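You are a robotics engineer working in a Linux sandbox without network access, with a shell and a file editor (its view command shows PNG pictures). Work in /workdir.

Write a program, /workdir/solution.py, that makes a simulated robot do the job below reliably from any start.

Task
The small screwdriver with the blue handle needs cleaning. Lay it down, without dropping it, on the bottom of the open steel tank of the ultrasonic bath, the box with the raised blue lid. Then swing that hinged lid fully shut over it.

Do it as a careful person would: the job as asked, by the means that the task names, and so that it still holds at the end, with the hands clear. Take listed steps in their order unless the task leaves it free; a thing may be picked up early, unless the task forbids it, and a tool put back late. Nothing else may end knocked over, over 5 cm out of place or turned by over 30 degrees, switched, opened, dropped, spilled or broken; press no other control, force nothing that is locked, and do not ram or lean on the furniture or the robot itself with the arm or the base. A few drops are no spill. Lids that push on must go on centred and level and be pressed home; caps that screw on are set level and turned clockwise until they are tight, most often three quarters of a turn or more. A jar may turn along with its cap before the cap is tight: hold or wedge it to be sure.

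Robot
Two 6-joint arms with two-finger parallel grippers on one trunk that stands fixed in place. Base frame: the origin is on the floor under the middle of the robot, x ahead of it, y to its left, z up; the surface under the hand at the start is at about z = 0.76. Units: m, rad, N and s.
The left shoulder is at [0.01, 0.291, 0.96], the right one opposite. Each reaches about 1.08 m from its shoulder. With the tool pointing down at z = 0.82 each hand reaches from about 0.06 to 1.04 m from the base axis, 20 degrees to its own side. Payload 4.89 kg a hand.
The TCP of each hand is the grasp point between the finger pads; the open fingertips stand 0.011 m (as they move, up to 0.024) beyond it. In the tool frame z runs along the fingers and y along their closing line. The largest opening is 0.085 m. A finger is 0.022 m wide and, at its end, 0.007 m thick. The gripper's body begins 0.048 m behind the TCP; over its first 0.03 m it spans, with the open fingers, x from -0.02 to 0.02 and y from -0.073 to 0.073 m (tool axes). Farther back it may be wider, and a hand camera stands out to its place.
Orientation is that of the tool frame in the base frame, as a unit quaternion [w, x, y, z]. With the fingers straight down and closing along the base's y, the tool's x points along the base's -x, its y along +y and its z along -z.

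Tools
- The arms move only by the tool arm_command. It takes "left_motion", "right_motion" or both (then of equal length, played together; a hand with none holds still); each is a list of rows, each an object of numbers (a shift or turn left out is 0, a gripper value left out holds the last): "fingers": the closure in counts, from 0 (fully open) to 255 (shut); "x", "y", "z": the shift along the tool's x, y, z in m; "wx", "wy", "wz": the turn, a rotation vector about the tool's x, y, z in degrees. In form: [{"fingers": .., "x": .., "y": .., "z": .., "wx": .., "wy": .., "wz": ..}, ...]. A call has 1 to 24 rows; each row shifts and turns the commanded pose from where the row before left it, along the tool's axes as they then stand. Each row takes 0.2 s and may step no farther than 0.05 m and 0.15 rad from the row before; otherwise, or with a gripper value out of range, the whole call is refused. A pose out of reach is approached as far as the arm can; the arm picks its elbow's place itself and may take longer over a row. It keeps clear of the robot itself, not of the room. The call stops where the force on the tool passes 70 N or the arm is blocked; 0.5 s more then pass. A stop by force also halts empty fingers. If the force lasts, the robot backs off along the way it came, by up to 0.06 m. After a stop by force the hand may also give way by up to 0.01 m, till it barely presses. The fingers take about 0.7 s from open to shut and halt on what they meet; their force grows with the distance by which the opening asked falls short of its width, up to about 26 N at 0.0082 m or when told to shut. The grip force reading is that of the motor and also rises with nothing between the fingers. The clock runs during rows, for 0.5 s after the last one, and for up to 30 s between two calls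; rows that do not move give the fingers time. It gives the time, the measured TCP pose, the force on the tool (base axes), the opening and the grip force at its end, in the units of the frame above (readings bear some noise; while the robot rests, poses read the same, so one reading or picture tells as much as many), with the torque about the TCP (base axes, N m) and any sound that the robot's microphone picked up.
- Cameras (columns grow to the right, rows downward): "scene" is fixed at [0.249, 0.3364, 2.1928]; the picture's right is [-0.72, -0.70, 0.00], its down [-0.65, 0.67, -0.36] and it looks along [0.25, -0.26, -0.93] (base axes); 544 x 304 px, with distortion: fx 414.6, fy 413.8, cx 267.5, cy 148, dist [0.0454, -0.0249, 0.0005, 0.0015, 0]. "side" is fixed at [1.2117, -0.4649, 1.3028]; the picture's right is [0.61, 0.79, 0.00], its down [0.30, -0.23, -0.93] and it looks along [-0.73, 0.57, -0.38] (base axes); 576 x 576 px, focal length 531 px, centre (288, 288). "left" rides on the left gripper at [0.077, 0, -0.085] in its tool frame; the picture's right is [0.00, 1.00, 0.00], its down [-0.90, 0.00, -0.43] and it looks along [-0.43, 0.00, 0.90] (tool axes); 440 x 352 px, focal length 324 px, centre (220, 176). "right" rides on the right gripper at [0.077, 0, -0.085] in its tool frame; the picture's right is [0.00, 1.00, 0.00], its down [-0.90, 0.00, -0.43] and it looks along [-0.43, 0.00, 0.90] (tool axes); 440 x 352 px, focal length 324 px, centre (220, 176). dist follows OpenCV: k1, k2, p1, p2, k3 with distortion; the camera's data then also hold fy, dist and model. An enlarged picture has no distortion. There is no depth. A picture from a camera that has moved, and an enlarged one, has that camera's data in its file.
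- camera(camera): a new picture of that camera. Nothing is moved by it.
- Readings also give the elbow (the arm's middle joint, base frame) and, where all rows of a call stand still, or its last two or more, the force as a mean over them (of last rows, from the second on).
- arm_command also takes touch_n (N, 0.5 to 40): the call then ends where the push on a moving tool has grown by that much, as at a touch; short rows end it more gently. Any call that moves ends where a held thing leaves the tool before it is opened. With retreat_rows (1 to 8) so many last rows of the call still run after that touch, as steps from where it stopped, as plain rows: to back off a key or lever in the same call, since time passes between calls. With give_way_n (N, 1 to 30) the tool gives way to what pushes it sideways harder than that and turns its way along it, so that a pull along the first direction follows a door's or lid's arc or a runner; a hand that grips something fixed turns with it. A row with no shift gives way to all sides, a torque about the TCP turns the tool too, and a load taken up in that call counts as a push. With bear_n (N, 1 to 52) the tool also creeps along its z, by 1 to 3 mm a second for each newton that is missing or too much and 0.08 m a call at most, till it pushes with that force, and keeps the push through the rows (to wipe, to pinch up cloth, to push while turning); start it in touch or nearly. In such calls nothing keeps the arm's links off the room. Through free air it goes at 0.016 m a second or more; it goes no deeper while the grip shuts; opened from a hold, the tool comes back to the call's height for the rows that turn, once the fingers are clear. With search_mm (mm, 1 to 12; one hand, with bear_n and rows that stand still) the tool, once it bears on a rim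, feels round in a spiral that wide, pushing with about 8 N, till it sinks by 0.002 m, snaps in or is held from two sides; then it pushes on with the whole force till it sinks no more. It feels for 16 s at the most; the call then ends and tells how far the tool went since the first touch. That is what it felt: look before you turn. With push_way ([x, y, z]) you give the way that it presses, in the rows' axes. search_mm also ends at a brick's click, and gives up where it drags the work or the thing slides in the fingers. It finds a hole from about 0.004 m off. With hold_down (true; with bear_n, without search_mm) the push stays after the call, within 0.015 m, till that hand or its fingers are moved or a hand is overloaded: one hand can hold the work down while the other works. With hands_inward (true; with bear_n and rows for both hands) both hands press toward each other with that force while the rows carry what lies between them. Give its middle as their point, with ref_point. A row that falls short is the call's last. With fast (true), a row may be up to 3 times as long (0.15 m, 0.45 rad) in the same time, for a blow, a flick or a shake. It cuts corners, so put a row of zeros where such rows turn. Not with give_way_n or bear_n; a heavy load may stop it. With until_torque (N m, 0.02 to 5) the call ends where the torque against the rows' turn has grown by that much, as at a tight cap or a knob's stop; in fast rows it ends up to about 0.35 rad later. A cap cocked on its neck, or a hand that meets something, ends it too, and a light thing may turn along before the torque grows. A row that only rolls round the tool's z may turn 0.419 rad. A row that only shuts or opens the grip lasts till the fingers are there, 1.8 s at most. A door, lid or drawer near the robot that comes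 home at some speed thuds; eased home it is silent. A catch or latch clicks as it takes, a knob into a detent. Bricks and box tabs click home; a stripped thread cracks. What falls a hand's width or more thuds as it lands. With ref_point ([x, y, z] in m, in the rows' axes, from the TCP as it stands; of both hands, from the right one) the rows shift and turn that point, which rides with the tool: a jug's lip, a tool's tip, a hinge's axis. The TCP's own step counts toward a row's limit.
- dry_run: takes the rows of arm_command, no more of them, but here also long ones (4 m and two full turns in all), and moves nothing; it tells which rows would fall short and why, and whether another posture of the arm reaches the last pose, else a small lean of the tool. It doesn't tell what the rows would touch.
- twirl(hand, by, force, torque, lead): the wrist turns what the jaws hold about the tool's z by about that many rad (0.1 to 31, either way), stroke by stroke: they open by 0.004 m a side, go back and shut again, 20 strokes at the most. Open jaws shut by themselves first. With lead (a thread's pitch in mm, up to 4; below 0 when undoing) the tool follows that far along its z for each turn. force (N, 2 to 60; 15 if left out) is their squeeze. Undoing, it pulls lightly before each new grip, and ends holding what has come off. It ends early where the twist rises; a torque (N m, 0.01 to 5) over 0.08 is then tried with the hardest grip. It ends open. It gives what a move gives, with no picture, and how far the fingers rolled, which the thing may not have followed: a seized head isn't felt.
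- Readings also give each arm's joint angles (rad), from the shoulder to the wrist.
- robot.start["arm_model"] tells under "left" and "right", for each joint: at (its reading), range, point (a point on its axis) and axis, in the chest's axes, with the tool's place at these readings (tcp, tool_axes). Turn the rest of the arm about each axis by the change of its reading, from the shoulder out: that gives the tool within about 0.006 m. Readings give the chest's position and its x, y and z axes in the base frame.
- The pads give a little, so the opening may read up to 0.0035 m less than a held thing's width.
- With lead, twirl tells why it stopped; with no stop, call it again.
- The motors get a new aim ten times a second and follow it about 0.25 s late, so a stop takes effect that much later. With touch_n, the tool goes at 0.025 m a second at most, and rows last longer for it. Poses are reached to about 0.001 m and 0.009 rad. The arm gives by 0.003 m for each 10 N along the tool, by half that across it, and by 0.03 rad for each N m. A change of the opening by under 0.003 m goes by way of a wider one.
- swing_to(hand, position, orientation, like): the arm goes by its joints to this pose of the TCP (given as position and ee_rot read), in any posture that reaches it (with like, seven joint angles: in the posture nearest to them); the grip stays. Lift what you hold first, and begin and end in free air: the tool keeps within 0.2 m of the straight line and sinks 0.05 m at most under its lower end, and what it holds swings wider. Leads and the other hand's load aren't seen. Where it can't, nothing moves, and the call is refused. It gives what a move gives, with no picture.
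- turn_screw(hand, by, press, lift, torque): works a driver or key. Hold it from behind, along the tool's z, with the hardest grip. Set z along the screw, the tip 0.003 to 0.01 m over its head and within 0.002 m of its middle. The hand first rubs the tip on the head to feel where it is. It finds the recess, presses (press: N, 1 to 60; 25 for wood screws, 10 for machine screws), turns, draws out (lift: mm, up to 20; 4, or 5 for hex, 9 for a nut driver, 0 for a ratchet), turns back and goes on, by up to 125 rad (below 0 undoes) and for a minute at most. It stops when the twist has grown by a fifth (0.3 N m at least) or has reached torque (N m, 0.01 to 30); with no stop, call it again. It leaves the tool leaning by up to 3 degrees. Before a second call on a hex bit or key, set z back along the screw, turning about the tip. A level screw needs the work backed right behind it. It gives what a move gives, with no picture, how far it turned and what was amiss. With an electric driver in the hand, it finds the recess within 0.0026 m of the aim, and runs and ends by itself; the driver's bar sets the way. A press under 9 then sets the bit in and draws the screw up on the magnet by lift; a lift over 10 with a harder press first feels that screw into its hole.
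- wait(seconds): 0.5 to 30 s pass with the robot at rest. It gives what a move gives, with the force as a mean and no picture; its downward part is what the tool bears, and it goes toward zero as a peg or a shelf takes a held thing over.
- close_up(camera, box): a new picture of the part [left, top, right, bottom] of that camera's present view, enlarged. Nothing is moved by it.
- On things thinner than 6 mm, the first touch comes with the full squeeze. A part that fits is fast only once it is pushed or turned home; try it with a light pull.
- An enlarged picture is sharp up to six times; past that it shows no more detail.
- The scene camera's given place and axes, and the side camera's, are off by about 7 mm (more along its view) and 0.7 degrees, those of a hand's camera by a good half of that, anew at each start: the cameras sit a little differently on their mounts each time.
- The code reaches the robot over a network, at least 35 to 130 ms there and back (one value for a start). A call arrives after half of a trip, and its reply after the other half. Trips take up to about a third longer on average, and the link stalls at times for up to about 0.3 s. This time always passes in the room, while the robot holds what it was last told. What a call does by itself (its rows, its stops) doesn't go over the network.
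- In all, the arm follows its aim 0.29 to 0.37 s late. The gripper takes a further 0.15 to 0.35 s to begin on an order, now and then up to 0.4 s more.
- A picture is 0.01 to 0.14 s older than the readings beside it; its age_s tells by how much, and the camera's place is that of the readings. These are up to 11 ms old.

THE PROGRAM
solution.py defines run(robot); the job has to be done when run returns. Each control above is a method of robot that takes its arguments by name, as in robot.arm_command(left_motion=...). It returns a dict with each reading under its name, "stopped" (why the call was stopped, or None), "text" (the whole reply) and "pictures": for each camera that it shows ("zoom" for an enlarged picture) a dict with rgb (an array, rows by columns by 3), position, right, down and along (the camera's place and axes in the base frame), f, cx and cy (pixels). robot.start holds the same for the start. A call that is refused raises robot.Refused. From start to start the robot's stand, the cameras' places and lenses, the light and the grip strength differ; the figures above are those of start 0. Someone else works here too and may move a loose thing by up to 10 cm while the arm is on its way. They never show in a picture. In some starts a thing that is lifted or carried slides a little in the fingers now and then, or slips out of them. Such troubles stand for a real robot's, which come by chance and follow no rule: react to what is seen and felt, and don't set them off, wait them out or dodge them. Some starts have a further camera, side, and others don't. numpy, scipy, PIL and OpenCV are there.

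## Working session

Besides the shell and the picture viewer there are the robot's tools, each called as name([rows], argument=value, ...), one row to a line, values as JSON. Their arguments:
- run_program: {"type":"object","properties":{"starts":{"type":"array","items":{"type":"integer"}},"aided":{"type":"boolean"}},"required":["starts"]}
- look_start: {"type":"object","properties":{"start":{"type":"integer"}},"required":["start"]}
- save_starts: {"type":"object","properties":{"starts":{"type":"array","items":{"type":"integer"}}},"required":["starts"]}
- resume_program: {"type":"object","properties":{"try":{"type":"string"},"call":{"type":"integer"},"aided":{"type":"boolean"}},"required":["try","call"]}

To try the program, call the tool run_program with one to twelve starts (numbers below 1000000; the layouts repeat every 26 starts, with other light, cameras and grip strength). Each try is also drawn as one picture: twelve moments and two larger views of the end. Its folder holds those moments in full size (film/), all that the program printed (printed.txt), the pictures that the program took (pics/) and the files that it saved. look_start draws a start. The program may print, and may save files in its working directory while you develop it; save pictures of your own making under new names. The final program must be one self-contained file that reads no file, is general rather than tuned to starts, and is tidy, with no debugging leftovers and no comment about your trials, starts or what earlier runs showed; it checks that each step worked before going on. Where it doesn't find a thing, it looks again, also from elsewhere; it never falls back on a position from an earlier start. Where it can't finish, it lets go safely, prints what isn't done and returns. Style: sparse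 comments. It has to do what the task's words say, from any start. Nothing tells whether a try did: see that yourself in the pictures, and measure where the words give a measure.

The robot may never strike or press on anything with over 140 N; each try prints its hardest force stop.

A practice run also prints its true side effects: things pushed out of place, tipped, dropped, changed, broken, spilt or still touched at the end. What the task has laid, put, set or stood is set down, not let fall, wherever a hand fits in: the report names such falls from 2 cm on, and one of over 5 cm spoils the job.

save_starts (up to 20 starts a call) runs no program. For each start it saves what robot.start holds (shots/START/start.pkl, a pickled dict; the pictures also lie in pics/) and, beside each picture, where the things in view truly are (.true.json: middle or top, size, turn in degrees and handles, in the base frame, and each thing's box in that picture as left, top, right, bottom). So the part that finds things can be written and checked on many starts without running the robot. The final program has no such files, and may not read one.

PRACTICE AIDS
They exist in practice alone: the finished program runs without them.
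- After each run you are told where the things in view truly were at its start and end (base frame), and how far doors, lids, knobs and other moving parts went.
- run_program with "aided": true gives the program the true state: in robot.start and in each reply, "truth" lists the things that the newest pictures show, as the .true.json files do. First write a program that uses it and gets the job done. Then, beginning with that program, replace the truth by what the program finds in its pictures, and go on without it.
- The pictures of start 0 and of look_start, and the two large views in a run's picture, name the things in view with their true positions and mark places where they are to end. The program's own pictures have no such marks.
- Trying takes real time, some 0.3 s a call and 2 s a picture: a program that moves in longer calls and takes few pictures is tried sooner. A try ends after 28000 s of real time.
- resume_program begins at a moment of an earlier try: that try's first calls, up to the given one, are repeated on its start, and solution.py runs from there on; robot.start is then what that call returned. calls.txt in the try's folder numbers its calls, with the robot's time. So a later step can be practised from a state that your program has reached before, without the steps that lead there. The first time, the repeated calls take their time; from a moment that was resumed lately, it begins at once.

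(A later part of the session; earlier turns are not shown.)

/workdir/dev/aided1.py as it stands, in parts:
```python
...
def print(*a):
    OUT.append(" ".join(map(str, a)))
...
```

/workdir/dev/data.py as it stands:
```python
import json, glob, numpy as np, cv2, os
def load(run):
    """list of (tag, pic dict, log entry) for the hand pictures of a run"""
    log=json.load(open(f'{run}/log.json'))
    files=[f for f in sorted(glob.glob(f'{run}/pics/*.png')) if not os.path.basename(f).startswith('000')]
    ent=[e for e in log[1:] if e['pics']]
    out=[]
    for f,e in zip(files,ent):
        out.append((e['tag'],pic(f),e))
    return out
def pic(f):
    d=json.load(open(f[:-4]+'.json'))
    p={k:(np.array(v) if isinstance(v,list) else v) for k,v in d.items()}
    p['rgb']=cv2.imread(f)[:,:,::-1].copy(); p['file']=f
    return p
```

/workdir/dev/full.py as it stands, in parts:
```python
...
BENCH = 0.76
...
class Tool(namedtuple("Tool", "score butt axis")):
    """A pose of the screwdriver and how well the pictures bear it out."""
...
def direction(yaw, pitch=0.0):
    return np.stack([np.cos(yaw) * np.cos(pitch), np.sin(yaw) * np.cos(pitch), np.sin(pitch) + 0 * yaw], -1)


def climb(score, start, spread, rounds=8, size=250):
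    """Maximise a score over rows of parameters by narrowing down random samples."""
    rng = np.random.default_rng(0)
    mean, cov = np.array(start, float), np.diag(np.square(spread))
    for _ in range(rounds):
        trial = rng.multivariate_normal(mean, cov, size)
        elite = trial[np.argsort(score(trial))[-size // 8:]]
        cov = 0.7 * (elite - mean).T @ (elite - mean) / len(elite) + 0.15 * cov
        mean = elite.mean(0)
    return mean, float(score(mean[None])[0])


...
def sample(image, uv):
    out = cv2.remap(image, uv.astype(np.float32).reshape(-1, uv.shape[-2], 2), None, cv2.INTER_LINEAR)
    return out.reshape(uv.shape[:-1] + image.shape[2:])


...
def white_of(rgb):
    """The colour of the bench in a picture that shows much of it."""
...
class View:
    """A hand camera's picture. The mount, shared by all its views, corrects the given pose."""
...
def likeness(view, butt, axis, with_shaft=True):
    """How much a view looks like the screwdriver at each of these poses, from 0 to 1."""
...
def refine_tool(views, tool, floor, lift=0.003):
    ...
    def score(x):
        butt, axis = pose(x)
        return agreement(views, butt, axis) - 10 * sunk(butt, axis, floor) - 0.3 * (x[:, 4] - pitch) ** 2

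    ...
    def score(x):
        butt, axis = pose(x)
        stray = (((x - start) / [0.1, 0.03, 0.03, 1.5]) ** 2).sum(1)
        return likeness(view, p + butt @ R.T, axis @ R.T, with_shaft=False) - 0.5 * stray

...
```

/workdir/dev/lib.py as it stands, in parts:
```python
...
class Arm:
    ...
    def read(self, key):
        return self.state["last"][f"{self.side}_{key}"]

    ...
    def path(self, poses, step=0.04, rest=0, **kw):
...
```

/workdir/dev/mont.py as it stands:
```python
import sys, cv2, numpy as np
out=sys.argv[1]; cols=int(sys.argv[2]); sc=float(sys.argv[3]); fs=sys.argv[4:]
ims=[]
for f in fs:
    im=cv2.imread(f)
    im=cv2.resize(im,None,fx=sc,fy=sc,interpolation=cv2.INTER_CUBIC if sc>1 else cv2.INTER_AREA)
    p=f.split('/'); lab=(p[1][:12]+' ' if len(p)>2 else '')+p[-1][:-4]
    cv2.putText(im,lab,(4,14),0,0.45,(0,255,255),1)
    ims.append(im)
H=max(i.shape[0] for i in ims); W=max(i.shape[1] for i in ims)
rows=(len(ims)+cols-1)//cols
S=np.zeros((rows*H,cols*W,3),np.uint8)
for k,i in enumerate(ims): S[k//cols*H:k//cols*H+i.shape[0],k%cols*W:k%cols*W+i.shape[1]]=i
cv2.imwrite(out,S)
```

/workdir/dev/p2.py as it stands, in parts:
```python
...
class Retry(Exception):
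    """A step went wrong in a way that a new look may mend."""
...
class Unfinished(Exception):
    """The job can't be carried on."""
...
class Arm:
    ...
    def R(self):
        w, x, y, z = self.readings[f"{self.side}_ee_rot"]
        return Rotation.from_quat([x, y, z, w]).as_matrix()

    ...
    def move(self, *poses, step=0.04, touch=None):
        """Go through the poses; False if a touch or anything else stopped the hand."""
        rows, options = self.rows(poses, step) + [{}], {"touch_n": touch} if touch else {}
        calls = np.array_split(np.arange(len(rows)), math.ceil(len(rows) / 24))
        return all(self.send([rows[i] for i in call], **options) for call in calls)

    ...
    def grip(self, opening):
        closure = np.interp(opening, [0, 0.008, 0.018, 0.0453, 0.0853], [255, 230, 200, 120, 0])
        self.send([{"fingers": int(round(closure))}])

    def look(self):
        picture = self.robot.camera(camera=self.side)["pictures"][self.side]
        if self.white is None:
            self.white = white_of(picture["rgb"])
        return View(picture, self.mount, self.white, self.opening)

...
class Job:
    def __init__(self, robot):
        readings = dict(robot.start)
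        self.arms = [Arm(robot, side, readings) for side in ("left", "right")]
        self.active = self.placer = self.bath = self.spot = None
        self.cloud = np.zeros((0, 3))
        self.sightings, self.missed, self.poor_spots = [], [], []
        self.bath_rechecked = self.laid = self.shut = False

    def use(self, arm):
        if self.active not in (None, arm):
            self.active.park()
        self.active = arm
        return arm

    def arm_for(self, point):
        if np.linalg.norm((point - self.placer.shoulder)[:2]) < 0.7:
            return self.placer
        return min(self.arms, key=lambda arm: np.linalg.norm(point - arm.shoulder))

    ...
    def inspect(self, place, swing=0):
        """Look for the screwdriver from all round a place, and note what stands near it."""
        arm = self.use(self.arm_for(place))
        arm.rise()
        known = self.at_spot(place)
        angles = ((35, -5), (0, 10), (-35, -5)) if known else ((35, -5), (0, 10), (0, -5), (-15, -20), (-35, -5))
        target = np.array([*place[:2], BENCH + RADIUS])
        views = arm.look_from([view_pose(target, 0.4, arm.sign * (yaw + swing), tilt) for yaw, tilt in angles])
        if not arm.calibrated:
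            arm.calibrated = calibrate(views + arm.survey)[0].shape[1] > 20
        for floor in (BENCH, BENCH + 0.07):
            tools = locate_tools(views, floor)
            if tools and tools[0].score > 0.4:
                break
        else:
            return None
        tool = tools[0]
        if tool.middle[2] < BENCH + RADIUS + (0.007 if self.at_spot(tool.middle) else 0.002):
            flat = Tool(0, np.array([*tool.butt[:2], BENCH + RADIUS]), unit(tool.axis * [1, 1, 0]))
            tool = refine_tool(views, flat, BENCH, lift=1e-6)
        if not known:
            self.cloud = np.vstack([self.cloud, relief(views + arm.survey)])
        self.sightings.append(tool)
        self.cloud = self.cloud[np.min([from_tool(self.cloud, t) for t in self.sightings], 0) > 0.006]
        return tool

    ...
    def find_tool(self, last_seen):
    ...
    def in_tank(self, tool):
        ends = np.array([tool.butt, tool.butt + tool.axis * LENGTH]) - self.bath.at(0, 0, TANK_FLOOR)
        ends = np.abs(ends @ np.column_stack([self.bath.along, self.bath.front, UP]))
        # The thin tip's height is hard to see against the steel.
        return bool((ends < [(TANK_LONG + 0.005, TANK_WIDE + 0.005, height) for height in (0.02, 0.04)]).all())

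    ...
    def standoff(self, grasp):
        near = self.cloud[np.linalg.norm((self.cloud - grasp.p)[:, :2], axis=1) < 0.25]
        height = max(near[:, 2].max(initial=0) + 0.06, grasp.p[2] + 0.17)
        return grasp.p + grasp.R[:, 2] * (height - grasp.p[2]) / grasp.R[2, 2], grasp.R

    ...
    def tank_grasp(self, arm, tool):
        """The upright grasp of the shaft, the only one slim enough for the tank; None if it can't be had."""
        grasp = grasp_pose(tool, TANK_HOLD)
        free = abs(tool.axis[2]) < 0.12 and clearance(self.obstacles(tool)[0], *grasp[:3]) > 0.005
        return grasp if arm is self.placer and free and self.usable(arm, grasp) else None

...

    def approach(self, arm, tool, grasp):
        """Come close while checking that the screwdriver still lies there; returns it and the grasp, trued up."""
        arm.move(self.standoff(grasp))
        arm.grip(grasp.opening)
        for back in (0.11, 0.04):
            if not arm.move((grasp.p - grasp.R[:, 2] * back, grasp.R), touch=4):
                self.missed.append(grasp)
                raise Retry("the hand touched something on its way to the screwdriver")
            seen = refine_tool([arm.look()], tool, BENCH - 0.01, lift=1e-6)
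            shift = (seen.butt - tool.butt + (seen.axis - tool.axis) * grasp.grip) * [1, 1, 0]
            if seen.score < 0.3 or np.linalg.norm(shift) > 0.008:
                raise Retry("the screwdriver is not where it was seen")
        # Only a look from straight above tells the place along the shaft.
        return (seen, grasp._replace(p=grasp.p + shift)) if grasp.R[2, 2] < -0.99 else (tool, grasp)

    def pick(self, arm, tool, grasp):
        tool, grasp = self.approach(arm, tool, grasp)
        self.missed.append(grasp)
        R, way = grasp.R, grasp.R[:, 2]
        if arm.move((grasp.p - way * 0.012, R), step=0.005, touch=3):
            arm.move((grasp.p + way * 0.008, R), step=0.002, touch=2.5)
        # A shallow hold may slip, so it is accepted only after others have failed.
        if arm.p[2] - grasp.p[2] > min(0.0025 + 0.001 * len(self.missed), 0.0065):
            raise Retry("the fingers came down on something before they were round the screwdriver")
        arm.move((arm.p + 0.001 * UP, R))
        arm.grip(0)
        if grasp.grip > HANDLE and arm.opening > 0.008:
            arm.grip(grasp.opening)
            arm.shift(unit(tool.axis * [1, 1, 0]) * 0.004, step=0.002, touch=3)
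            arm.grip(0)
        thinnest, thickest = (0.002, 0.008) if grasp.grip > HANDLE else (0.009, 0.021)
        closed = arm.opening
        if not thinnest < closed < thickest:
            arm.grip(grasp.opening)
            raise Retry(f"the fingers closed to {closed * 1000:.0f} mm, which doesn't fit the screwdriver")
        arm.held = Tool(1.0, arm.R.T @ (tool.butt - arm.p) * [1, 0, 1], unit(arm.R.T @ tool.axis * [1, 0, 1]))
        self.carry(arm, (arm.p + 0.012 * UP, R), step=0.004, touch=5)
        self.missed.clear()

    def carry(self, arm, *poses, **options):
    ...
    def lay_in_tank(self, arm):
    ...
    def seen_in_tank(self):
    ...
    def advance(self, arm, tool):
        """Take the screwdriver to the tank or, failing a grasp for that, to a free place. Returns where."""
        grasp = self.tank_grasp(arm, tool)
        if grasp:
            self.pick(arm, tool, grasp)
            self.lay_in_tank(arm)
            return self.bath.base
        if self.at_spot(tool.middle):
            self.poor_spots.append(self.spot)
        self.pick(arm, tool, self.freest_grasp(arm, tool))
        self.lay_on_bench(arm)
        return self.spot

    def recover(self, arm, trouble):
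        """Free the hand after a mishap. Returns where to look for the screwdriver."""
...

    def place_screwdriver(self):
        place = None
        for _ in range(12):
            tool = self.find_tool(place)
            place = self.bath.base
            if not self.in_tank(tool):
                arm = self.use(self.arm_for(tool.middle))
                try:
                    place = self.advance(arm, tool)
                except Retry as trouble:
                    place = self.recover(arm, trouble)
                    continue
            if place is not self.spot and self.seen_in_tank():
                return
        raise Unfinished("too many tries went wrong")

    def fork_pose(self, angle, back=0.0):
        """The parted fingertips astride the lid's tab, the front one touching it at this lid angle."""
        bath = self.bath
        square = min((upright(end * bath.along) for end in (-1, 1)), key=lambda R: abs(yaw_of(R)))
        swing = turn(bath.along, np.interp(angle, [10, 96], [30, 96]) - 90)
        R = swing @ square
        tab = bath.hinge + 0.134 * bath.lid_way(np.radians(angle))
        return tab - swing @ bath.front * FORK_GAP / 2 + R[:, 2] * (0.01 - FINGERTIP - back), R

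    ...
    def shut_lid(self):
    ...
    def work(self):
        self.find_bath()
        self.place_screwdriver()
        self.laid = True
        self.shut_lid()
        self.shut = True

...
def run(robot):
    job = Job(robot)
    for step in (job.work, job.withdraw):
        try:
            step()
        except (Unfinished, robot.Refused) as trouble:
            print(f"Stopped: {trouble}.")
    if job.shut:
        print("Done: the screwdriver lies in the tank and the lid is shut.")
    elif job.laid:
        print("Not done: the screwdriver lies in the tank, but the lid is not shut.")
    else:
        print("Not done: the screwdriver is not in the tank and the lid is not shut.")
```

```bash
cd /workdir; ls runs/020_start18/pics/*.png | sed 's/.*\///' | tr '\n' ' ' | cut -c1-900; grep -n "camera" runs/020_start18/calls.txt | sed -n 17,30p
```

```text
000_left.png 000_right.png 000_scene.png 000_side.png 002_left.png 004_left.png 007_left.png 010_right.png 013_right.png 015_right.png 018_right.png 020_right.png 022_right.png 025_right.png 027_right.png 031_left.png 034_left.png 036_left.png 039_left.png 041_left.png 048_left.png 050_left.png 072_right.png 074_right.png 077_right.png 083_right.png 085_right.png 091_right.png 093_right.png 096_right.png 101_right.png 104_right.png 110_right.png 114_right.png 121_right.png 122_scene.png 128_right.png 131_right.png 133_right.png 135_right.png 137_right.png 142_left.png 144_left.png 146_left.png 149_right.png 151_right.png 153_right.png 156_right.png 158_right.png 160_right.png 162_right.png 164_right.png 173_right.png 180_right.png 182_right.png 184_right.png 186_right.png 188_right.png 191_right.png 193_right.png 195_right.png 197_right.png 199_right.png 210_right.png 215_right.png 218_r
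39:39 95.6 s camera
41:41 99.5 s camera
57:57 155.2 s camera
59:59 157.9 s camera
61:61 160.5 s camera
66:66 171.2 s camera
68:68 175.2 s camera
73:73 186.4 s camera
75:75 189.0 s camera
77:77 191.7 s camera
82:82 201.6 s camera
84:84 205.5 s camera
90:90 214.8 s camera
93:93 231.6 s camera
```

```bash
cd /workdir; P=runs/020_start18/pics; python3 dev/mont.py /tmp/m1.png 2 1.5 $P/083_right.png $P/085_right.png $P/101_right.png $P/104_right.png
```

```text
(no output)
```

View /tmp/m1.png

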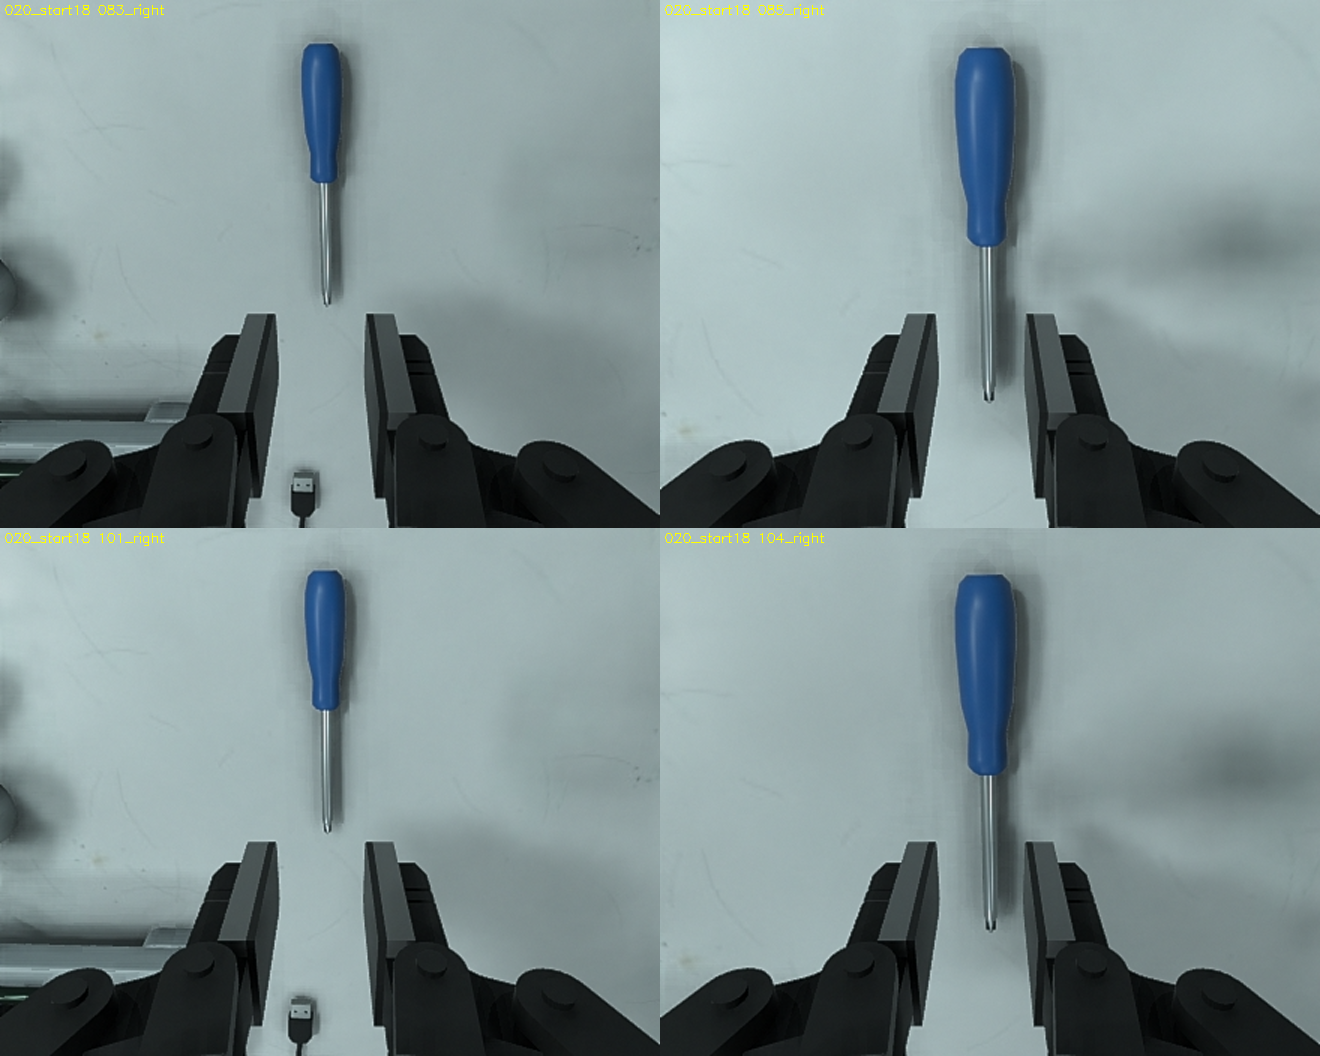

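```bash
cd /workdir; cat dev/p1.py dev/p2.py > dev/full.py; cat > dev/t_cl.py <<'E'
import sys; sys.path.insert(0,'dev')
from full import *
from data import pic
import full
P='runs/020_start18/pics/'
white=white_of(pic(P+'010_right.png')['rgb'])
for f in ('085','101'):
    v=View(pic(P+f+'_right.png'),np.zeros(6),white,0.022)
    ax=direction(np.radians(91.2)); t0=Tool(0,np.array([0.4963,-0.0076,0.768])-ax*0.058,ax)
    rng=np.random.default_rng(1)
    out=[]
    for k in range(30):
        ax=direction(np.radians(91.2+rng.normal()*1.5)); t=Tool(0,np.array([0.4963,-0.0076,0.768])+rng.normal(size=3)*[.002,.002,0]-ax*0.058,ax)
        r=refine_tool([v],t,BENCH-.01,lift=1e-6); out.append((round(r.score,2),round(math.degrees(math.atan2(r.axis[1],r.axis[0])),1)))
    print(f,sorted(out))
    best=max((refine_tool([v],t0._replace(butt=t0.butt+[d,0,0]),BENCH-.01,lift=1e-6) for d in (-.002,0,.002)),key=lambda t:t.score)
    g=best.butt+best.axis*.04; y0=math.atan2(best.axis[1],best.axis[0])
    for dx in np.arange(-.002,.0021,.0005):
        ys=y0+np.radians(np.arange(-4,4.1,.5)); a=direction(ys)
        print('%.4f'%dx,' '.join('%2d'%(100*s) for s in likeness(v,g+[dx,0,0]-a*.04,a)))
E
python3 dev/t_cl.py
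```

```text
085 [(0.24, 93.5), (0.26, 94.2), (0.3, 94.3), (0.59, 95.5), (0.59, 96.7), (0.61, 96.2), (0.61, 96.3), (0.61, 96.3), (0.61, 96.4), (0.62, 96.0), (0.62, 96.0), (0.62, 96.0), (0.62, 96.1), (0.62, 96.1), (0.62, 96.1), (0.62, 96.1), (0.62, 96.1), (0.62, 96.1), (0.62, 96.1), (0.62, 96.1), (0.62, 96.1), (0.62, 96.1), (0.62, 96.2), (0.63, 92.7), (0.66, 92.7), (0.67, 92.4), (0.67, 92.5), (0.67, 92.6), (0.68, 92.5), (0.68, 92.6)]
-0.0020 40 41 42 42 41 38 38 35 35 36 36 33 34 35 40 38 34
-0.0015 41 44 43 42 43 45 44 45 41 41 42 41 41 40 39 43 43
-0.0010 23 40 45 48 49 50 51 49 50 45 45 45 47 44 42 41 41
-0.0005 24 24 40 50 53 55 56 57 54 55 49 48 47 49 46 44 44
0.0000 16 15 12 34 51 56 59 60 61 60 59 53 52 51 53 50 48
0.0005 44 25  8 15 30 45 53 59 59 58 58 56 52 52 53 52 51
0.0010 67 56 42 29 26 30 38 50 52 53 56 56 53 50 47 48 44
0.0015 24 63 58 49 38 36 35 40 40 48 51 49 50 48 45 41 43
0.0020 32 27 51 47 43 35 37 38 37 41 46 45 43 41 38 38 36
101 [(0.38, 94.0), (0.47, 93.1), (0.6, 95.2), (0.6, 95.3), (0.62, 95.5), (0.63, 95.5), (0.63, 95.6), (0.63, 95.6), (0.63, 95.7), (0.63, 95.7), (0.63, 95.7), (0.63, 95.7), (0.63, 95.7), (0.63, 95.7), (0.63, 95.7), (0.63, 95.8), (0.63, 95.8), (0.63, 95.8), (0.63, 95.8), (0.63, 95.8), (0.63, 95.8), (0.63, 95.8), (0.63, 95.8), (0.63, 95.8), (0.63, 95.8), (0.63, 95.8), (0.63, 95.8), (0.63, 95.8), (0.63, 95.8), (0.66, 92.8)]
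-0.0020 41 45 46 45 44 43 38 36 33 31 28 27 23 23 22 17 17
-0.0015 37 43 46 46 47 49 49 45 42 38 35 34 31 30 25 25 24
-0.0010 25 36 43 49 54 55 56 55 50 47 43 39 38 33 32 31 26
-0.0005  0 16 34 46 53 57 58 61 59 55 51 46 45 40 39 34 33
0.0000 53  0 18 32 41 53 60 60 62 57 53 51 49 46 42 41 37
0.0005 51 62 36 33 32 39 47 56 59 59 58 53 46 45 43 41 37
0.0010 35 53 66 45 43 45 45 50 51 51 56 52 48 46 44 36 34
0.0015 44 30 49 64 53 44 47 47 47 49 51 48 48 42 35 36 35
0.0020 54 49 38 35 56 48 42 43 44 45 47 46 45 41 37 35 29
```

```bash
cd /workdir; ls runs/020_start9; python3 - <<'E'
import re
p=open('dev/p1.py').read()
p=p.replace("""    return mean, float(score(mean[None])[0])
""","""    # Between two rival peaks the mean is worse than the best sample.
    finalists = np.array([mean, elite[-1]])
    scores = score(finalists)
    return finalists[scores.argmax()], float(scores.max())
""")
open('dev/p1.py','w').write(p)
p=open('dev/p2.py').read()
old=p[p.index("    def approach(self"):p.index("    def pick(self")]
new='''    def approach(self, arm, tool, grasp):
        """Come close while checking that the screwdriver still lies there; returns it and the grasp, trued up."""
        arm.move(self.standoff(grasp))
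        arm.grip(grasp.opening)
        for back in (0.11, 0.04):
            if not arm.move((grasp.p - grasp.R[:, 2] * back, grasp.R), touch=4):
                self.missed.append(grasp)
                raise Retry("the hand touched something on its way to the screwdriver")
            seen = refine_tool([arm.look()], tool, BENCH - 0.01, lift=1e-6)
            shift = (seen.butt - tool.butt + (seen.axis - tool.axis) * grasp.grip) * [1, 1, 0]
            in_place = seen.score > 0.3 and np.linalg.norm(shift) < 0.008
            # If it was found again at the very place where it seemed gone, it is only hidden from here.
            if not in_place and all(np.linalg.norm(tool.middle - place) > 0.005 for place in self.doubted):
                self.doubted.append(tool.middle)
                raise Retry("the screwdriver is not where it was seen")
        # Only a look from straight above tells the place along the shaft.
        return (seen, grasp._replace(p=grasp.p + shift)) if in_place and grasp.R[2, 2] < -0.99 else (tool, grasp)

'''
p=p.replace(old,new)
p=p.replace("""        self.sightings, self.missed, self.poor_spots = [], [], []
        self.bath_rechecked = self.laid = self.shut = False
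""","""        self.sightings, self.doubted, self.missed, self.poor_spots = [], [], [], []
        self.bath_rechecked = self.laid = self.inside = self.shut = False
""")
p=p.replace("""        self.missed.clear()
""","""        self.missed, self.doubted = [], []
""")
p=p.replace("""            if tools and tools[0].score > 0.4:
""","""            if tools and tools[0].score > (0.3 if self.in_tank(tools[0]) else 0.4):
""")
old=p[p.index("    def place_screwdriver(self"):p.index("    def fork_pose(self")]
new='''    def place_screwdriver(self):
        place = None
        for _ in range(12):
            tool = self.find_tool(place)
            place = tool.middle
            if not self.in_tank(tool):
                arm = self.use(self.arm_for(place))
                try:
                    place = self.advance(arm, tool)
                except Retry as trouble:
                    place = self.recover(arm, trouble)
                self.laid = place is self.bath.base
            if place is not self.spot and np.linalg.norm((place - self.bath.base)[:2]) < 0.15 and self.seen_in_tank():
                return
        raise Unfinished("too many tries went wrong")

'''
p=p.replace(old,new)
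p=p.replace("""        self.laid = True
        self.shut_lid()""","""        self.inside = True
        self.shut_lid()""")
old=p[p.index("    if job.shut:"):]
new='''    if job.inside and not job.laid:
        print("Not done as asked: the screwdriver fell into the tank instead of being laid there.")
    if job.shut:
        print("The screwdriver lies in the tank and the lid is shut.")
    elif job.inside:
        print("Not done: the screwdriver lies in the tank, but the lid is not shut.")
    else:
        print("Not done: the screwdriver is not in the tank and the lid is not shut.")
'''
p=p.replace(old,new)
open('dev/p2.py','w').write(p)
E
cat dev/p1.py dev/p2.py > dev/full.py; python3 dev/t_cl.py | grep -v '^[-0]\.\|^-0' | cut -c1-400
```

```text
calls.txt
cloud.npy
film
film.png
pics
printed.txt
solution.py
trace.txt
085 [(0.61, 96.3), (0.62, 96.0), (0.62, 96.0), (0.62, 96.0), (0.62, 96.1), (0.62, 96.1), (0.62, 96.1), (0.62, 96.1), (0.62, 96.1), (0.62, 96.1), (0.62, 96.1), (0.62, 96.1), (0.62, 96.1), (0.62, 96.1), (0.62, 96.1), (0.62, 96.1), (0.62, 96.1), (0.62, 96.2), (0.67, 92.4), (0.67, 92.6), (0.67, 92.6), (0.67, 92.7), (0.67, 92.8), (0.68, 92.5), (0.68, 92.5), (0.68, 92.5), (0.68, 92.6), (0.68, 92.6), (0.
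101 [(0.63, 95.7), (0.63, 95.8), (0.63, 95.8), (0.63, 95.8), (0.63, 95.8), (0.63, 95.8), (0.63, 95.8), (0.63, 95.8), (0.63, 95.8), (0.63, 95.8), (0.63, 95.8), (0.63, 95.8), (0.63, 95.8), (0.63, 95.8), (0.63, 95.8), (0.63, 95.8), (0.63, 95.8), (0.63, 95.9), (0.63, 95.9), (0.63, 95.9), (0.63, 95.9), (0.63, 95.9), (0.63, 96.0), (0.63, 96.0), (0.65, 92.7), (0.65, 92.8), (0.65, 92.9), (0.66, 92.7), (0.
```

```bash
cd /workdir; for f in runs/01[3-9]*/trace.txt runs/020*/trace.txt; do grep -B1 "seen_in_tank" $f | grep locate_tools | awk '{print $4}' | sed 's/\[T(//'; done | sort -n | uniq -c | tr '\n' ';'; echo; grep -h "seen_in_tank" runs/01[3-9]*/trace.txt runs/020*/trace.txt | awk '{print $4}' | sort | uniq -c
```

```text
      1 0.58;      3 0.61;      2 0.62;      2 0.64;      4 0.65;      7 0.66;      7 0.67;      2 0.68;      6 0.69;      5 0.70;      3 0.71;      2 0.72;      2 0.73;
      2 False
     44 True
```

```bash
cd /workdir; python3 - <<'E'
p=open('dev/p2.py').read()
p=p.replace("""                self.laid = place is self.bath.base
""","")
p=p.replace("""        grasp = self.tank_grasp(arm, tool)
        if grasp:
            self.pick(arm, tool, grasp)
            self.lay_in_tank(arm)
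            return""","""        self.laid = False
        grasp = self.tank_grasp(arm, tool)
        if grasp:
            self.pick(arm, tool, grasp)
            self.lay_in_tank(arm)
            self.laid = True
            return""")
p=p.replace("the screwdriver fell into the tank instead of being laid there.","the screwdriver slipped into the tank instead of being laid there.")
open('dev/p2.py','w').write(p)
E
cat dev/p1.py dev/p2.py dev/trace.py dev/stress.py > solution.py; python3 -c "import solution"; python3 -m pyflakes dev/full.py 2>&1 | head
```

```text
python3.13: No module named pyflakes
```

run_program(starts=[9,18,8,21,7,11], aided=true)

```text
start 9: the program ran to its end; ended at 277 s after 112 calls; force stops 0; side effects: none; picture: runs/021_start9/film.png
truly, at the start (base frame, m): stubby screwdriver middle [0.744, 0.389, 0.768], turned 142.0 degrees; bath tank top [0.56, -0.208, 0.814], turned -180.0 degrees; bath lid middle [0.56, -0.277, 0.941], turned to 100.0 degrees (shut 0.0, open 100.0); ultrasonic bath plug middle [0.33, -0.338, 0.84], turned -180.0 degrees; start button middle [0.505, -0.132, 0.813], slid to -0.0 (shut 0.0, open 0.002); ultrasonic bath middle [0.56, -0.192, 0.82], turned -180.0 degrees; measuring jug middle [0.29, -0.19, 0.832], turned 90.0 degrees; ultrasonic bath cord middle [0.389, -0.293, 0.771]
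truly, at the end (base frame, m): stubby screwdriver middle [0.565, -0.205, 0.822], turned -33.0 degrees; bath lid middle [0.56, -0.205, 0.883], turned to -0.0 degrees (shut 0.0, open 100.0); ultrasonic bath plug middle [0.33, -0.338, 0.84], turned -180.0 degrees; test lead socket middle [0.506, 0.418, 0.78], turned -30.0 degrees; ultrasonic bath cord middle [0.389, -0.293, 0.771]; usb extension lead middle [0.554, 0.368, 0.763]; measuring jug middle [0.29, -0.19, 0.832], turned 90.0 degrees; usb plug middle [0.507, 0.286, 0.764], turned -91.0 degrees
truly, parts that move: bath lid turns from 0 (shut) to 100 (open) degrees: 100 at the start, -0 to 100 on the way, -0 at the end; start button slides from 0 (shut) to 2 (open) mm: -0 at the start, -0 to -0 on the way, -0 at the end; charging button slides from 0 (shut) to 2 (open) mm: -0 at the start, -0 to -0 on the way, -0 at the end; esc key slides from 0 (shut) to 3 (open) mm: -0 at the start, -0 to -0 on the way, -0 at the end; shift key slides from 0 (shut) to 3 (open) mm: -0 at the start, -0 to -0 on the way, -0 at the end; ctrl key slides from 0 (shut) to 3 (open) mm: -0 at the start, -0 to -0 on the way, -0 at the end; caps key slides from 0 (shut) to 3 (open) mm: -0 at the start, -0 to -0 on the way, -0 at the end; isolator switch turns from -45 (shut) to 45 (open) degrees: -45 at the start, -45 to -45 on the way, -45 at the end
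('drop', 'right', 6, 0.5)
Trying again: the screwdriver slipped out of the fingers.
Not done as asked: the screwdriver slipped into the tank instead of being laid there.
The screwdriver lies in the tank and the lid is shut.

start 18: the program ran to its end; ended at 467 s after 192 calls; force stops 0; side effects: none; picture: runs/021_start18/film.png
truly, at the start (base frame, m): stubby screwdriver middle [0.744, 0.289, 0.768], turned 142.0 degrees; bath tank top [0.56, -0.308, 0.814], turned -180.0 degrees; bath lid middle [0.56, -0.377, 0.941], turned to 100.0 degrees (shut 0.0, open 100.0); ultrasonic bath plug middle [0.33, -0.438, 0.84], turned -180.0 degrees; start button middle [0.505, -0.232, 0.813], slid to -0.0 (shut 0.0, open 0.002); test weight middle [0.67, 0.045, 0.787], turned -90.0 degrees; test weight middle [0.67, -0.01, 0.781], turned -90.0 degrees; charging button middle [0.571, 0.212, 0.794], slid to -0.0 (shut 0.0, open 0.002); phone middle [0.655, 0.165, 0.797], turned 90.0 degrees; usb plug middle [0.507, 0.186, 0.764], turned -91.0 degrees; ultrasonic bath middle [0.56, -0.292, 0.82], turned -180.0 degrees
truly, at the end (base frame, m): stubby screwdriver middle [0.558, -0.299, 0.822], turned -33.0 degrees; bath lid middle [0.56, -0.305, 0.883], turned to -0.0 degrees (shut 0.0, open 100.0); ultrasonic bath plug middle [0.33, -0.438, 0.84], turned -180.0 degrees; measuring jug middle [0.29, -0.29, 0.832], turned 90.0 degrees; ultrasonic bath cord middle [0.389, -0.393, 0.771]; start button middle [0.505, -0.232, 0.813], slid to -0.0 (shut 0.0, open 0.002); ultrasonic bath middle [0.56, -0.292, 0.82], turned -180.0 degrees; test lead socket middle [0.506, 0.318, 0.78], turned -30.0 degrees; esc key middle [0.543, 0.522, 0.778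], slid to -0.0 (shut 0.0, open 0.003); ordinal key middle [0.569, 0.521, 0.778], slid to -0.0 (shut 0.0, open 0.003); function one key middle [0.543, 0.561, 0.778], slid to -0.0 (shut 0.0, open 0.003); one key middle [0.569, 0.541, 0.778], slid to -0.0 (shut 0.0, open 0.003); tab key middle [0.589, 0.526, 0.778], slid to -0.0 (shut 0.0, open 0.003); earthing snap middle [0.574, 0.492, 0.765], turned 90.0 degrees; two key middle [0.569, 0.561, 0.778], slid to -0.0 (shut 0.0, open 0.003); function two key middle [0.544, 0.581, 0.778], slid to -0.0 (shut 0.0, open 0.003)
truly, parts that move: bath lid turns from 0 (shut) to 100 (open) degrees: 100 at the start, -0 to 100 on the way, -0 at the end; start button slides from 0 (shut) to 2 (open) mm: -0 at the start, -0 to -0 on the way, -0 at the end; charging button slides from 0 (shut) to 2 (open) mm: -0 at the start, -0 to -0 on the way, -0 at the end; esc key slides from 0 (shut) to 3 (open) mm: -0 at the start, -0 to -0 on the way, -0 at the end; ordinal key slides from 0 (shut) to 3 (open) mm: -0 at the start, -0 to -0 on the way, -0 at the end; function one key slides from 0 (shut) to 3 (open) mm: -0 at the start, -0 to -0 on the way, -0 at the end; one key slides from 0 (shut) to 3 (open) mm: -0 at the start, -0 to -0 on the way, -0 at the end; tab key slides from 0 (shut) to 3 (open) mm: -0 at the start, -0 to -0 on the way, -0 at the end
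('drop', 'right', 5, 0.6)
Trying again: the screwdriver slipped out of the fingers.
The screwdriver lies in the tank and the lid is shut.

start 8: the program ran to its end; ended at 487 s after 206 calls; force stops 0; side effects: none; picture: runs/021_start8/film.png
truly, at the start (base frame, m): stubby screwdriver middle [0.744, 0.339, 0.768], turned 142.0 degrees; bath tank top [0.56, -0.258, 0.814], turned -180.0 degrees; bath lid middle [0.56, -0.327, 0.941], turned to 100.0 degrees (shut 0.0, open 100.0); ultrasonic bath middle [0.56, -0.241, 0.82], turned -180.0 degrees; start button middle [0.505, -0.182, 0.813], slid to -0.0 (shut 0.0, open 0.002); ultrasonic bath plug middle [0.33, -0.388, 0.84], turned -180.0 degrees; ultrasonic bath cord middle [0.389, -0.343, 0.771]; measuring jug middle [0.29, -0.24, 0.832], turned 90.0 degrees
truly, at the end (base frame, m): stubby screwdriver middle [0.56, -0.249, 0.822], turned -33.0 degrees; bath lid middle [0.56, -0.255, 0.883], turned to -0.0 degrees (shut 0.0, open 100.0); ultrasonic bath plug middle [0.33, -0.388, 0.84], turned -180.0 degrees; test lead socket middle [0.506, 0.368, 0.78], turned -30.0 degrees; measuring jug middle [0.29, -0.24, 0.832], turned 90.0 degrees; ultrasonic bath cord middle [0.389, -0.343, 0.771]; ultrasonic bath middle [0.56, -0.241, 0.82], turned -180.0 degrees; charging button middle [0.571, 0.262, 0.794], slid to -0.0 (shut 0.0, open 0.002); esc key middle [0.542, 0.572, 0.778], slid to -0.0 (shut 0.0, open 0.003); start button middle [0.505, -0.182, 0.813], slid to -0.0 (shut 0.0, open 0.002); usb extension lead middle [0.554, 0.318, 0.763]; ordinal key middle [0.568, 0.571, 0.778], slid to -0.0 (shut 0.0, open 0.003); banana plug middle [0.597, 0.486, 0.765], turned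 -87.0 degrees
truly, parts that move: bath lid turns from 0 (shut) to 100 (open) degrees: 100 at the start, -0 to 100 on the way, -0 at the end; start button slides from 0 (shut) to 2 (open) mm: -0 at the start, -0 to -0 on the way, -0 at the end; charging button slides from 0 (shut) to 2 (open) mm: -0 at the start, -0 to -0 on the way, -0 at the end; esc key slides from 0 (shut) to 3 (open) mm: -0 at the start, -0 to -0 on the way, -0 at the end; ordinal key slides from 0 (shut) to 3 (open) mm: -0 at the start, -0 to -0 on the way, -0 at the end; tab key slides from 0 (shut) to 3 (open) mm: -0 at the start, -0 to -0 on the way, -0 at the end; shift key slides from 0 (shut) to 3 (open) mm: -0 at the start, -0 to -0 on the way, -0 at the end; ctrl key slides from 0 (shut) to 3 (open) mm: -0 at the start, -0 to -0 on the way, -0 at the end
('drop', 'right', 5, 0.4)
Trying again: the screwdriver slipped out of the fingers.
The screwdriver lies in the tank and the lid is shut.

start 21: the program ran to its end; ended at 282 s after 116 calls; force stops 0; side effects: none; picture: runs/021_start21/film.png
truly, at the start (base frame, m): stubby screwdriver middle [0.744, 0.339, 0.768], turned 142.0 degrees; bath tank top [0.56, -0.258, 0.814], turned -180.0 degrees; bath lid middle [0.56, -0.327, 0.941], turned to 100.0 degrees (shut 0.0, open 100.0); charging button middle [0.571, 0.262, 0.794], slid to -0.0 (shut 0.0, open 0.002); ultrasonic bath middle [0.56, -0.241, 0.82], turned -180.0 degrees; phone middle [0.655, 0.215, 0.797], turned 90.0 degrees; ultrasonic bath plug middle [0.33, -0.388, 0.84], turned -180.0 degrees; charging power bank middle [0.641, 0.223, 0.776], turned 90.0 degrees; test weight middle [0.67, 0.095, 0.787], turned -90.0 degrees; usb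 plug middle [0.507, 0.237, 0.764], turned -91.0 degrees; test weight middle [0.67, 0.04, 0.781], turned -90.0 degrees; jug lid middle [0.86, 0.291, 0.927], turned 98.0 degrees; ultrasonic bath cord middle [0.389, -0.343, 0.771]; usb extension lead middle [0.554, 0.318, 0.763]; test lead socket middle [0.506, 0.368, 0.78], turned -30.0 degrees; usb lead middle [0.739, 0.213, 0.764]
truly, at the end (base frame, m): stubby screwdriver middle [0.559, -0.249, 0.822], turned -33.0 degrees; bath lid middle [0.56, -0.255, 0.883], turned to -0.0 degrees (shut 0.0, open 100.0); ultrasonic bath plug middle [0.33, -0.388, 0.84], turned -180.0 degrees; test lead socket middle [0.506, 0.368, 0.78], turned -30.0 degrees; measuring jug middle [0.29, -0.24, 0.832], turned 90.0 degrees; ultrasonic bath cord middle [0.389, -0.343, 0.771]; ultrasonic bath middle [0.56, -0.241, 0.82], turned -180.0 degrees; charging button middle [0.571, 0.262, 0.794], slid to -0.0 (shut 0.0, open 0.002); esc key middle [0.542, 0.572, 0.778], slid to -0.0 (shut 0.0, open 0.003); usb extension lead middle [0.554, 0.318, 0.763]; ordinal key middle [0.568, 0.571, 0.778], slid to -0.0 (shut 0.0, open 0.003)
truly, parts that move: bath lid turns from 0 (shut) to 100 (open) degrees: 100 at the start, -0 to 100 on the way, -0 at the end; charging button slides from 0 (shut) to 2 (open) mm: -0 at the start, -0 to -0 on the way, -0 at the end; start button slides from 0 (shut) to 2 (open) mm: -0 at the start, -0 to -0 on the way, -0 at the end; esc key slides from 0 (shut) to 3 (open) mm: -0 at the start, -0 to -0 on the way, -0 at the end; ordinal key slides from 0 (shut) to 3 (open) mm: -0 at the start, -0 to -0 on the way, -0 at the end; isolator switch turns from -45 (shut) to 45 (open) degrees: -45 at the start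, -45 to -45 on the way, -45 at the end; shift key slides from 0 (shut) to 3 (open) mm: -0 at the start, -0 to -0 on the way, -0 at the end; ctrl key slides from 0 (shut) to 3 (open) mm: -0 at the start, -0 to -0 on the way, -0 at the end
('loosen', 'right', 5, 0.9, 241)
The screwdriver lies in the tank and the lid is shut.

start 7: the program ran to its end; ended at 373 s after 157 calls; force stops 0; side effects: none; picture: runs/021_start7/film.png
truly, at the start (base frame, m): stubby screwdriver middle [0.744, 0.289, 0.768], turned 142.0 degrees; bath tank top [0.56, -0.308, 0.814], turned -180.0 degrees; bath lid middle [0.56, -0.377, 0.941], turned to 100.0 degrees (shut 0.0, open 100.0); ultrasonic bath plug middle [0.33, -0.438, 0.84], turned -180.0 degrees; charging button middle [0.571, 0.212, 0.794], slid to -0.0 (shut 0.0, open 0.002); usb plug middle [0.507, 0.187, 0.764], turned -91.0 degrees; phone middle [0.655, 0.165, 0.797], turned 90.0 degrees; ultrasonic bath middle [0.56, -0.291, 0.82], turned -180.0 degrees; start button middle [0.505, -0.232, 0.813], slid to -0.0 (shut 0.0, open 0.002); measuring jug middle [0.29, -0.29, 0.832], turned 90.0 degrees; charging power bank middle [0.641, 0.173, 0.776], turned 90.0 degrees; ultrasonic bath cord middle [0.389, -0.393, 0.771]; test weight middle [0.67, 0.045, 0.787], turned -90.0 degrees; test lead socket middle [0.506, 0.318, 0.78], turned -30.0 degrees; usb extension lead middle [0.554, 0.268, 0.763]; test weight middle [0.67, -0.01, 0.781], turned -90.0 degrees
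truly, at the end (base frame, m): stubby screwdriver middle [0.56, -0.299, 0.822], turned -33.0 degrees; bath lid middle [0.56, -0.305, 0.883], turned to -0.0 degrees (shut 0.0, open 100.0); ultrasonic bath plug middle [0.33, -0.438, 0.84], turned -180.0 degrees; measuring jug middle [0.29, -0.29, 0.832], turned 90.0 degrees; ultrasonic bath cord middle [0.389, -0.393, 0.771]; test lead socket middle [0.506, 0.318, 0.78], turned -30.0 degrees; start button middle [0.505, -0.232, 0.813], slid to -0.0 (shut 0.0, open 0.002); ultrasonic bath middle [0.56, -0.291, 0.82], turned -180.0 degrees; esc key middle [0.542, 0.522, 0.778], slid to -0.0 (shut 0.0, open 0.003); ordinal key middle [0.568, 0.521, 0.778], slid to -0.0 (shut 0.0, open 0.003); function one key middle [0.543, 0.561, 0.778], slid to -0.0 (shut 0.0, open 0.003); one key middle [0.569, 0.541, 0.778], slid to -0.0 (shut 0.0, open 0.003); tab key middle [0.588, 0.526, 0.778], slid to -0.0 (shut 0.0, open 0.003); earthing snap middle [0.574, 0.492, 0.765], turned 90.0 degrees; two key middle [0.569, 0.561, 0.778], slid to -0.0 (shut 0.0, open 0.003); function two key middle [0.543, 0.581, 0.778], slid to -0.0 (shut 0.0, open 0.003)
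truly, parts that move: bath lid turns from 0 (shut) to 100 (open) degrees: 100 at the start, -0 to 100 on the way, -0 at the end; charging button slides from 0 (shut) to 2 (open) mm: -0 at the start, -0 to -0 on the way, -0 at the end; start button slides from 0 (shut) to 2 (open) mm: -0 at the start, -0 to -0 on the way, -0 at the end; esc key slides from 0 (shut) to 3 (open) mm: -0 at the start, -0 to -0 on the way, -0 at the end; ordinal key slides from 0 (shut) to 3 (open) mm: -0 at the start, -0 to -0 on the way, -0 at the end; function one key slides from 0 (shut) to 3 (open) mm: -0 at the start, -0 to -0 on the way, -0 at the end; one key slides from 0 (shut) to 3 (open) mm: -0 at the start, -0 to -0 on the way, -0 at the end; tab key slides from 0 (shut) to 3 (open) mm: -0 at the start, -0 to -0 on the way, -0 at the end
('drop', 'right', 4, 0.5)
Trying again: the screwdriver slipped out of the fingers.
The screwdriver lies in the tank and the lid is shut.

start 11: the program ran to its end; ended at 382 s after 161 calls; force stops 0; side effects: none; picture: runs/021_start11/film.png
truly, at the start (base frame, m): stubby screwdriver middle [0.744, 0.339, 0.768], turned 142.0 degrees; bath tank top [0.56, -0.258, 0.814], turned -180.0 degrees; bath lid middle [0.56, -0.327, 0.941], turned to 100.0 degrees (shut 0.0, open 100.0); charging button middle [0.571, 0.262, 0.794], slid to -0.0 (shut 0.0, open 0.002); phone middle [0.655, 0.215, 0.797], turned 90.0 degrees; test weight middle [0.67, 0.095, 0.787], turned -90.0 degrees; charging power bank middle [0.641, 0.223, 0.776], turned 90.0 degrees; usb plug middle [0.507, 0.236, 0.764], turned -91.0 degrees; ultrasonic bath plug middle [0.33, -0.388, 0.84], turned -180.0 degrees; test weight middle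 [0.67, 0.04, 0.781], turned -90.0 degrees; ultrasonic bath middle [0.56, -0.242, 0.82], turned -180.0 degrees; jug lid middle [0.86, 0.291, 0.927], turned 98.0 degrees; usb extension lead middle [0.554, 0.318, 0.763]; test lead socket middle [0.506, 0.368, 0.78], turned -30.0 degrees; usb lead middle [0.739, 0.213, 0.764]; start button middle [0.505, -0.182, 0.813], slid to -0.0 (shut 0.0, open 0.002)
truly, at the end (base frame, m): stubby screwdriver middle [0.56, -0.249, 0.822], turned -33.0 degrees; bath lid middle [0.56, -0.255, 0.883], turned to -0.0 degrees (shut 0.0, open 100.0); ultrasonic bath plug middle [0.33, -0.388, 0.84], turned -180.0 degrees; test lead socket middle [0.506, 0.368, 0.78], turned -30.0 degrees; measuring jug middle [0.29, -0.24, 0.832], turned 90.0 degrees; ultrasonic bath cord middle [0.389, -0.343, 0.771]; ultrasonic bath middle [0.56, -0.242, 0.82], turned -180.0 degrees; esc key middle [0.543, 0.572, 0.778], slid to -0.0 (shut 0.0, open 0.003); start button middle [0.505, -0.182, 0.813], slid to -0.0 (shut 0.0, open 0.002); usb extension lead middle [0.554, 0.318, 0.763]; ordinal key middle [0.569, 0.571, 0.778], slid to -0.0 (shut 0.0, open 0.003)
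truly, parts that move: bath lid turns from 0 (shut) to 100 (open) degrees: 100 at the start, -0 to 100 on the way, -0 at the end; charging button slides from 0 (shut) to 2 (open) mm: -0 at the start, -0 to -0 on the way, -0 at the end; start button slides from 0 (shut) to 2 (open) mm: -0 at the start, -0 to -0 on the way, -0 at the end; esc key slides from 0 (shut) to 3 (open) mm: -0 at the start, -0 to -0 on the way, -0 at the end; ordinal key slides from 0 (shut) to 3 (open) mm: -0 at the start, -0 to -0 on the way, -0 at the end; isolator switch turns from -45 (shut) to 45 (open) degrees: -45 at the start, -45 to -45 on the way, -45 at the end; tab key slides from 0 (shut) to 3 (open) mm: -0 at the start, -0 to -0 on the way, -0 at the end; shift key slides from 0 (shut) to 3 (open) mm: -0 at the start, -0 to -0 on the way, -0 at the end
('loosen', 'right', 3, 0.5, 240)
Trying again: the screwdriver slipped out of the fingers.
The screwdriver lies in the tank and the lid is shut.
```

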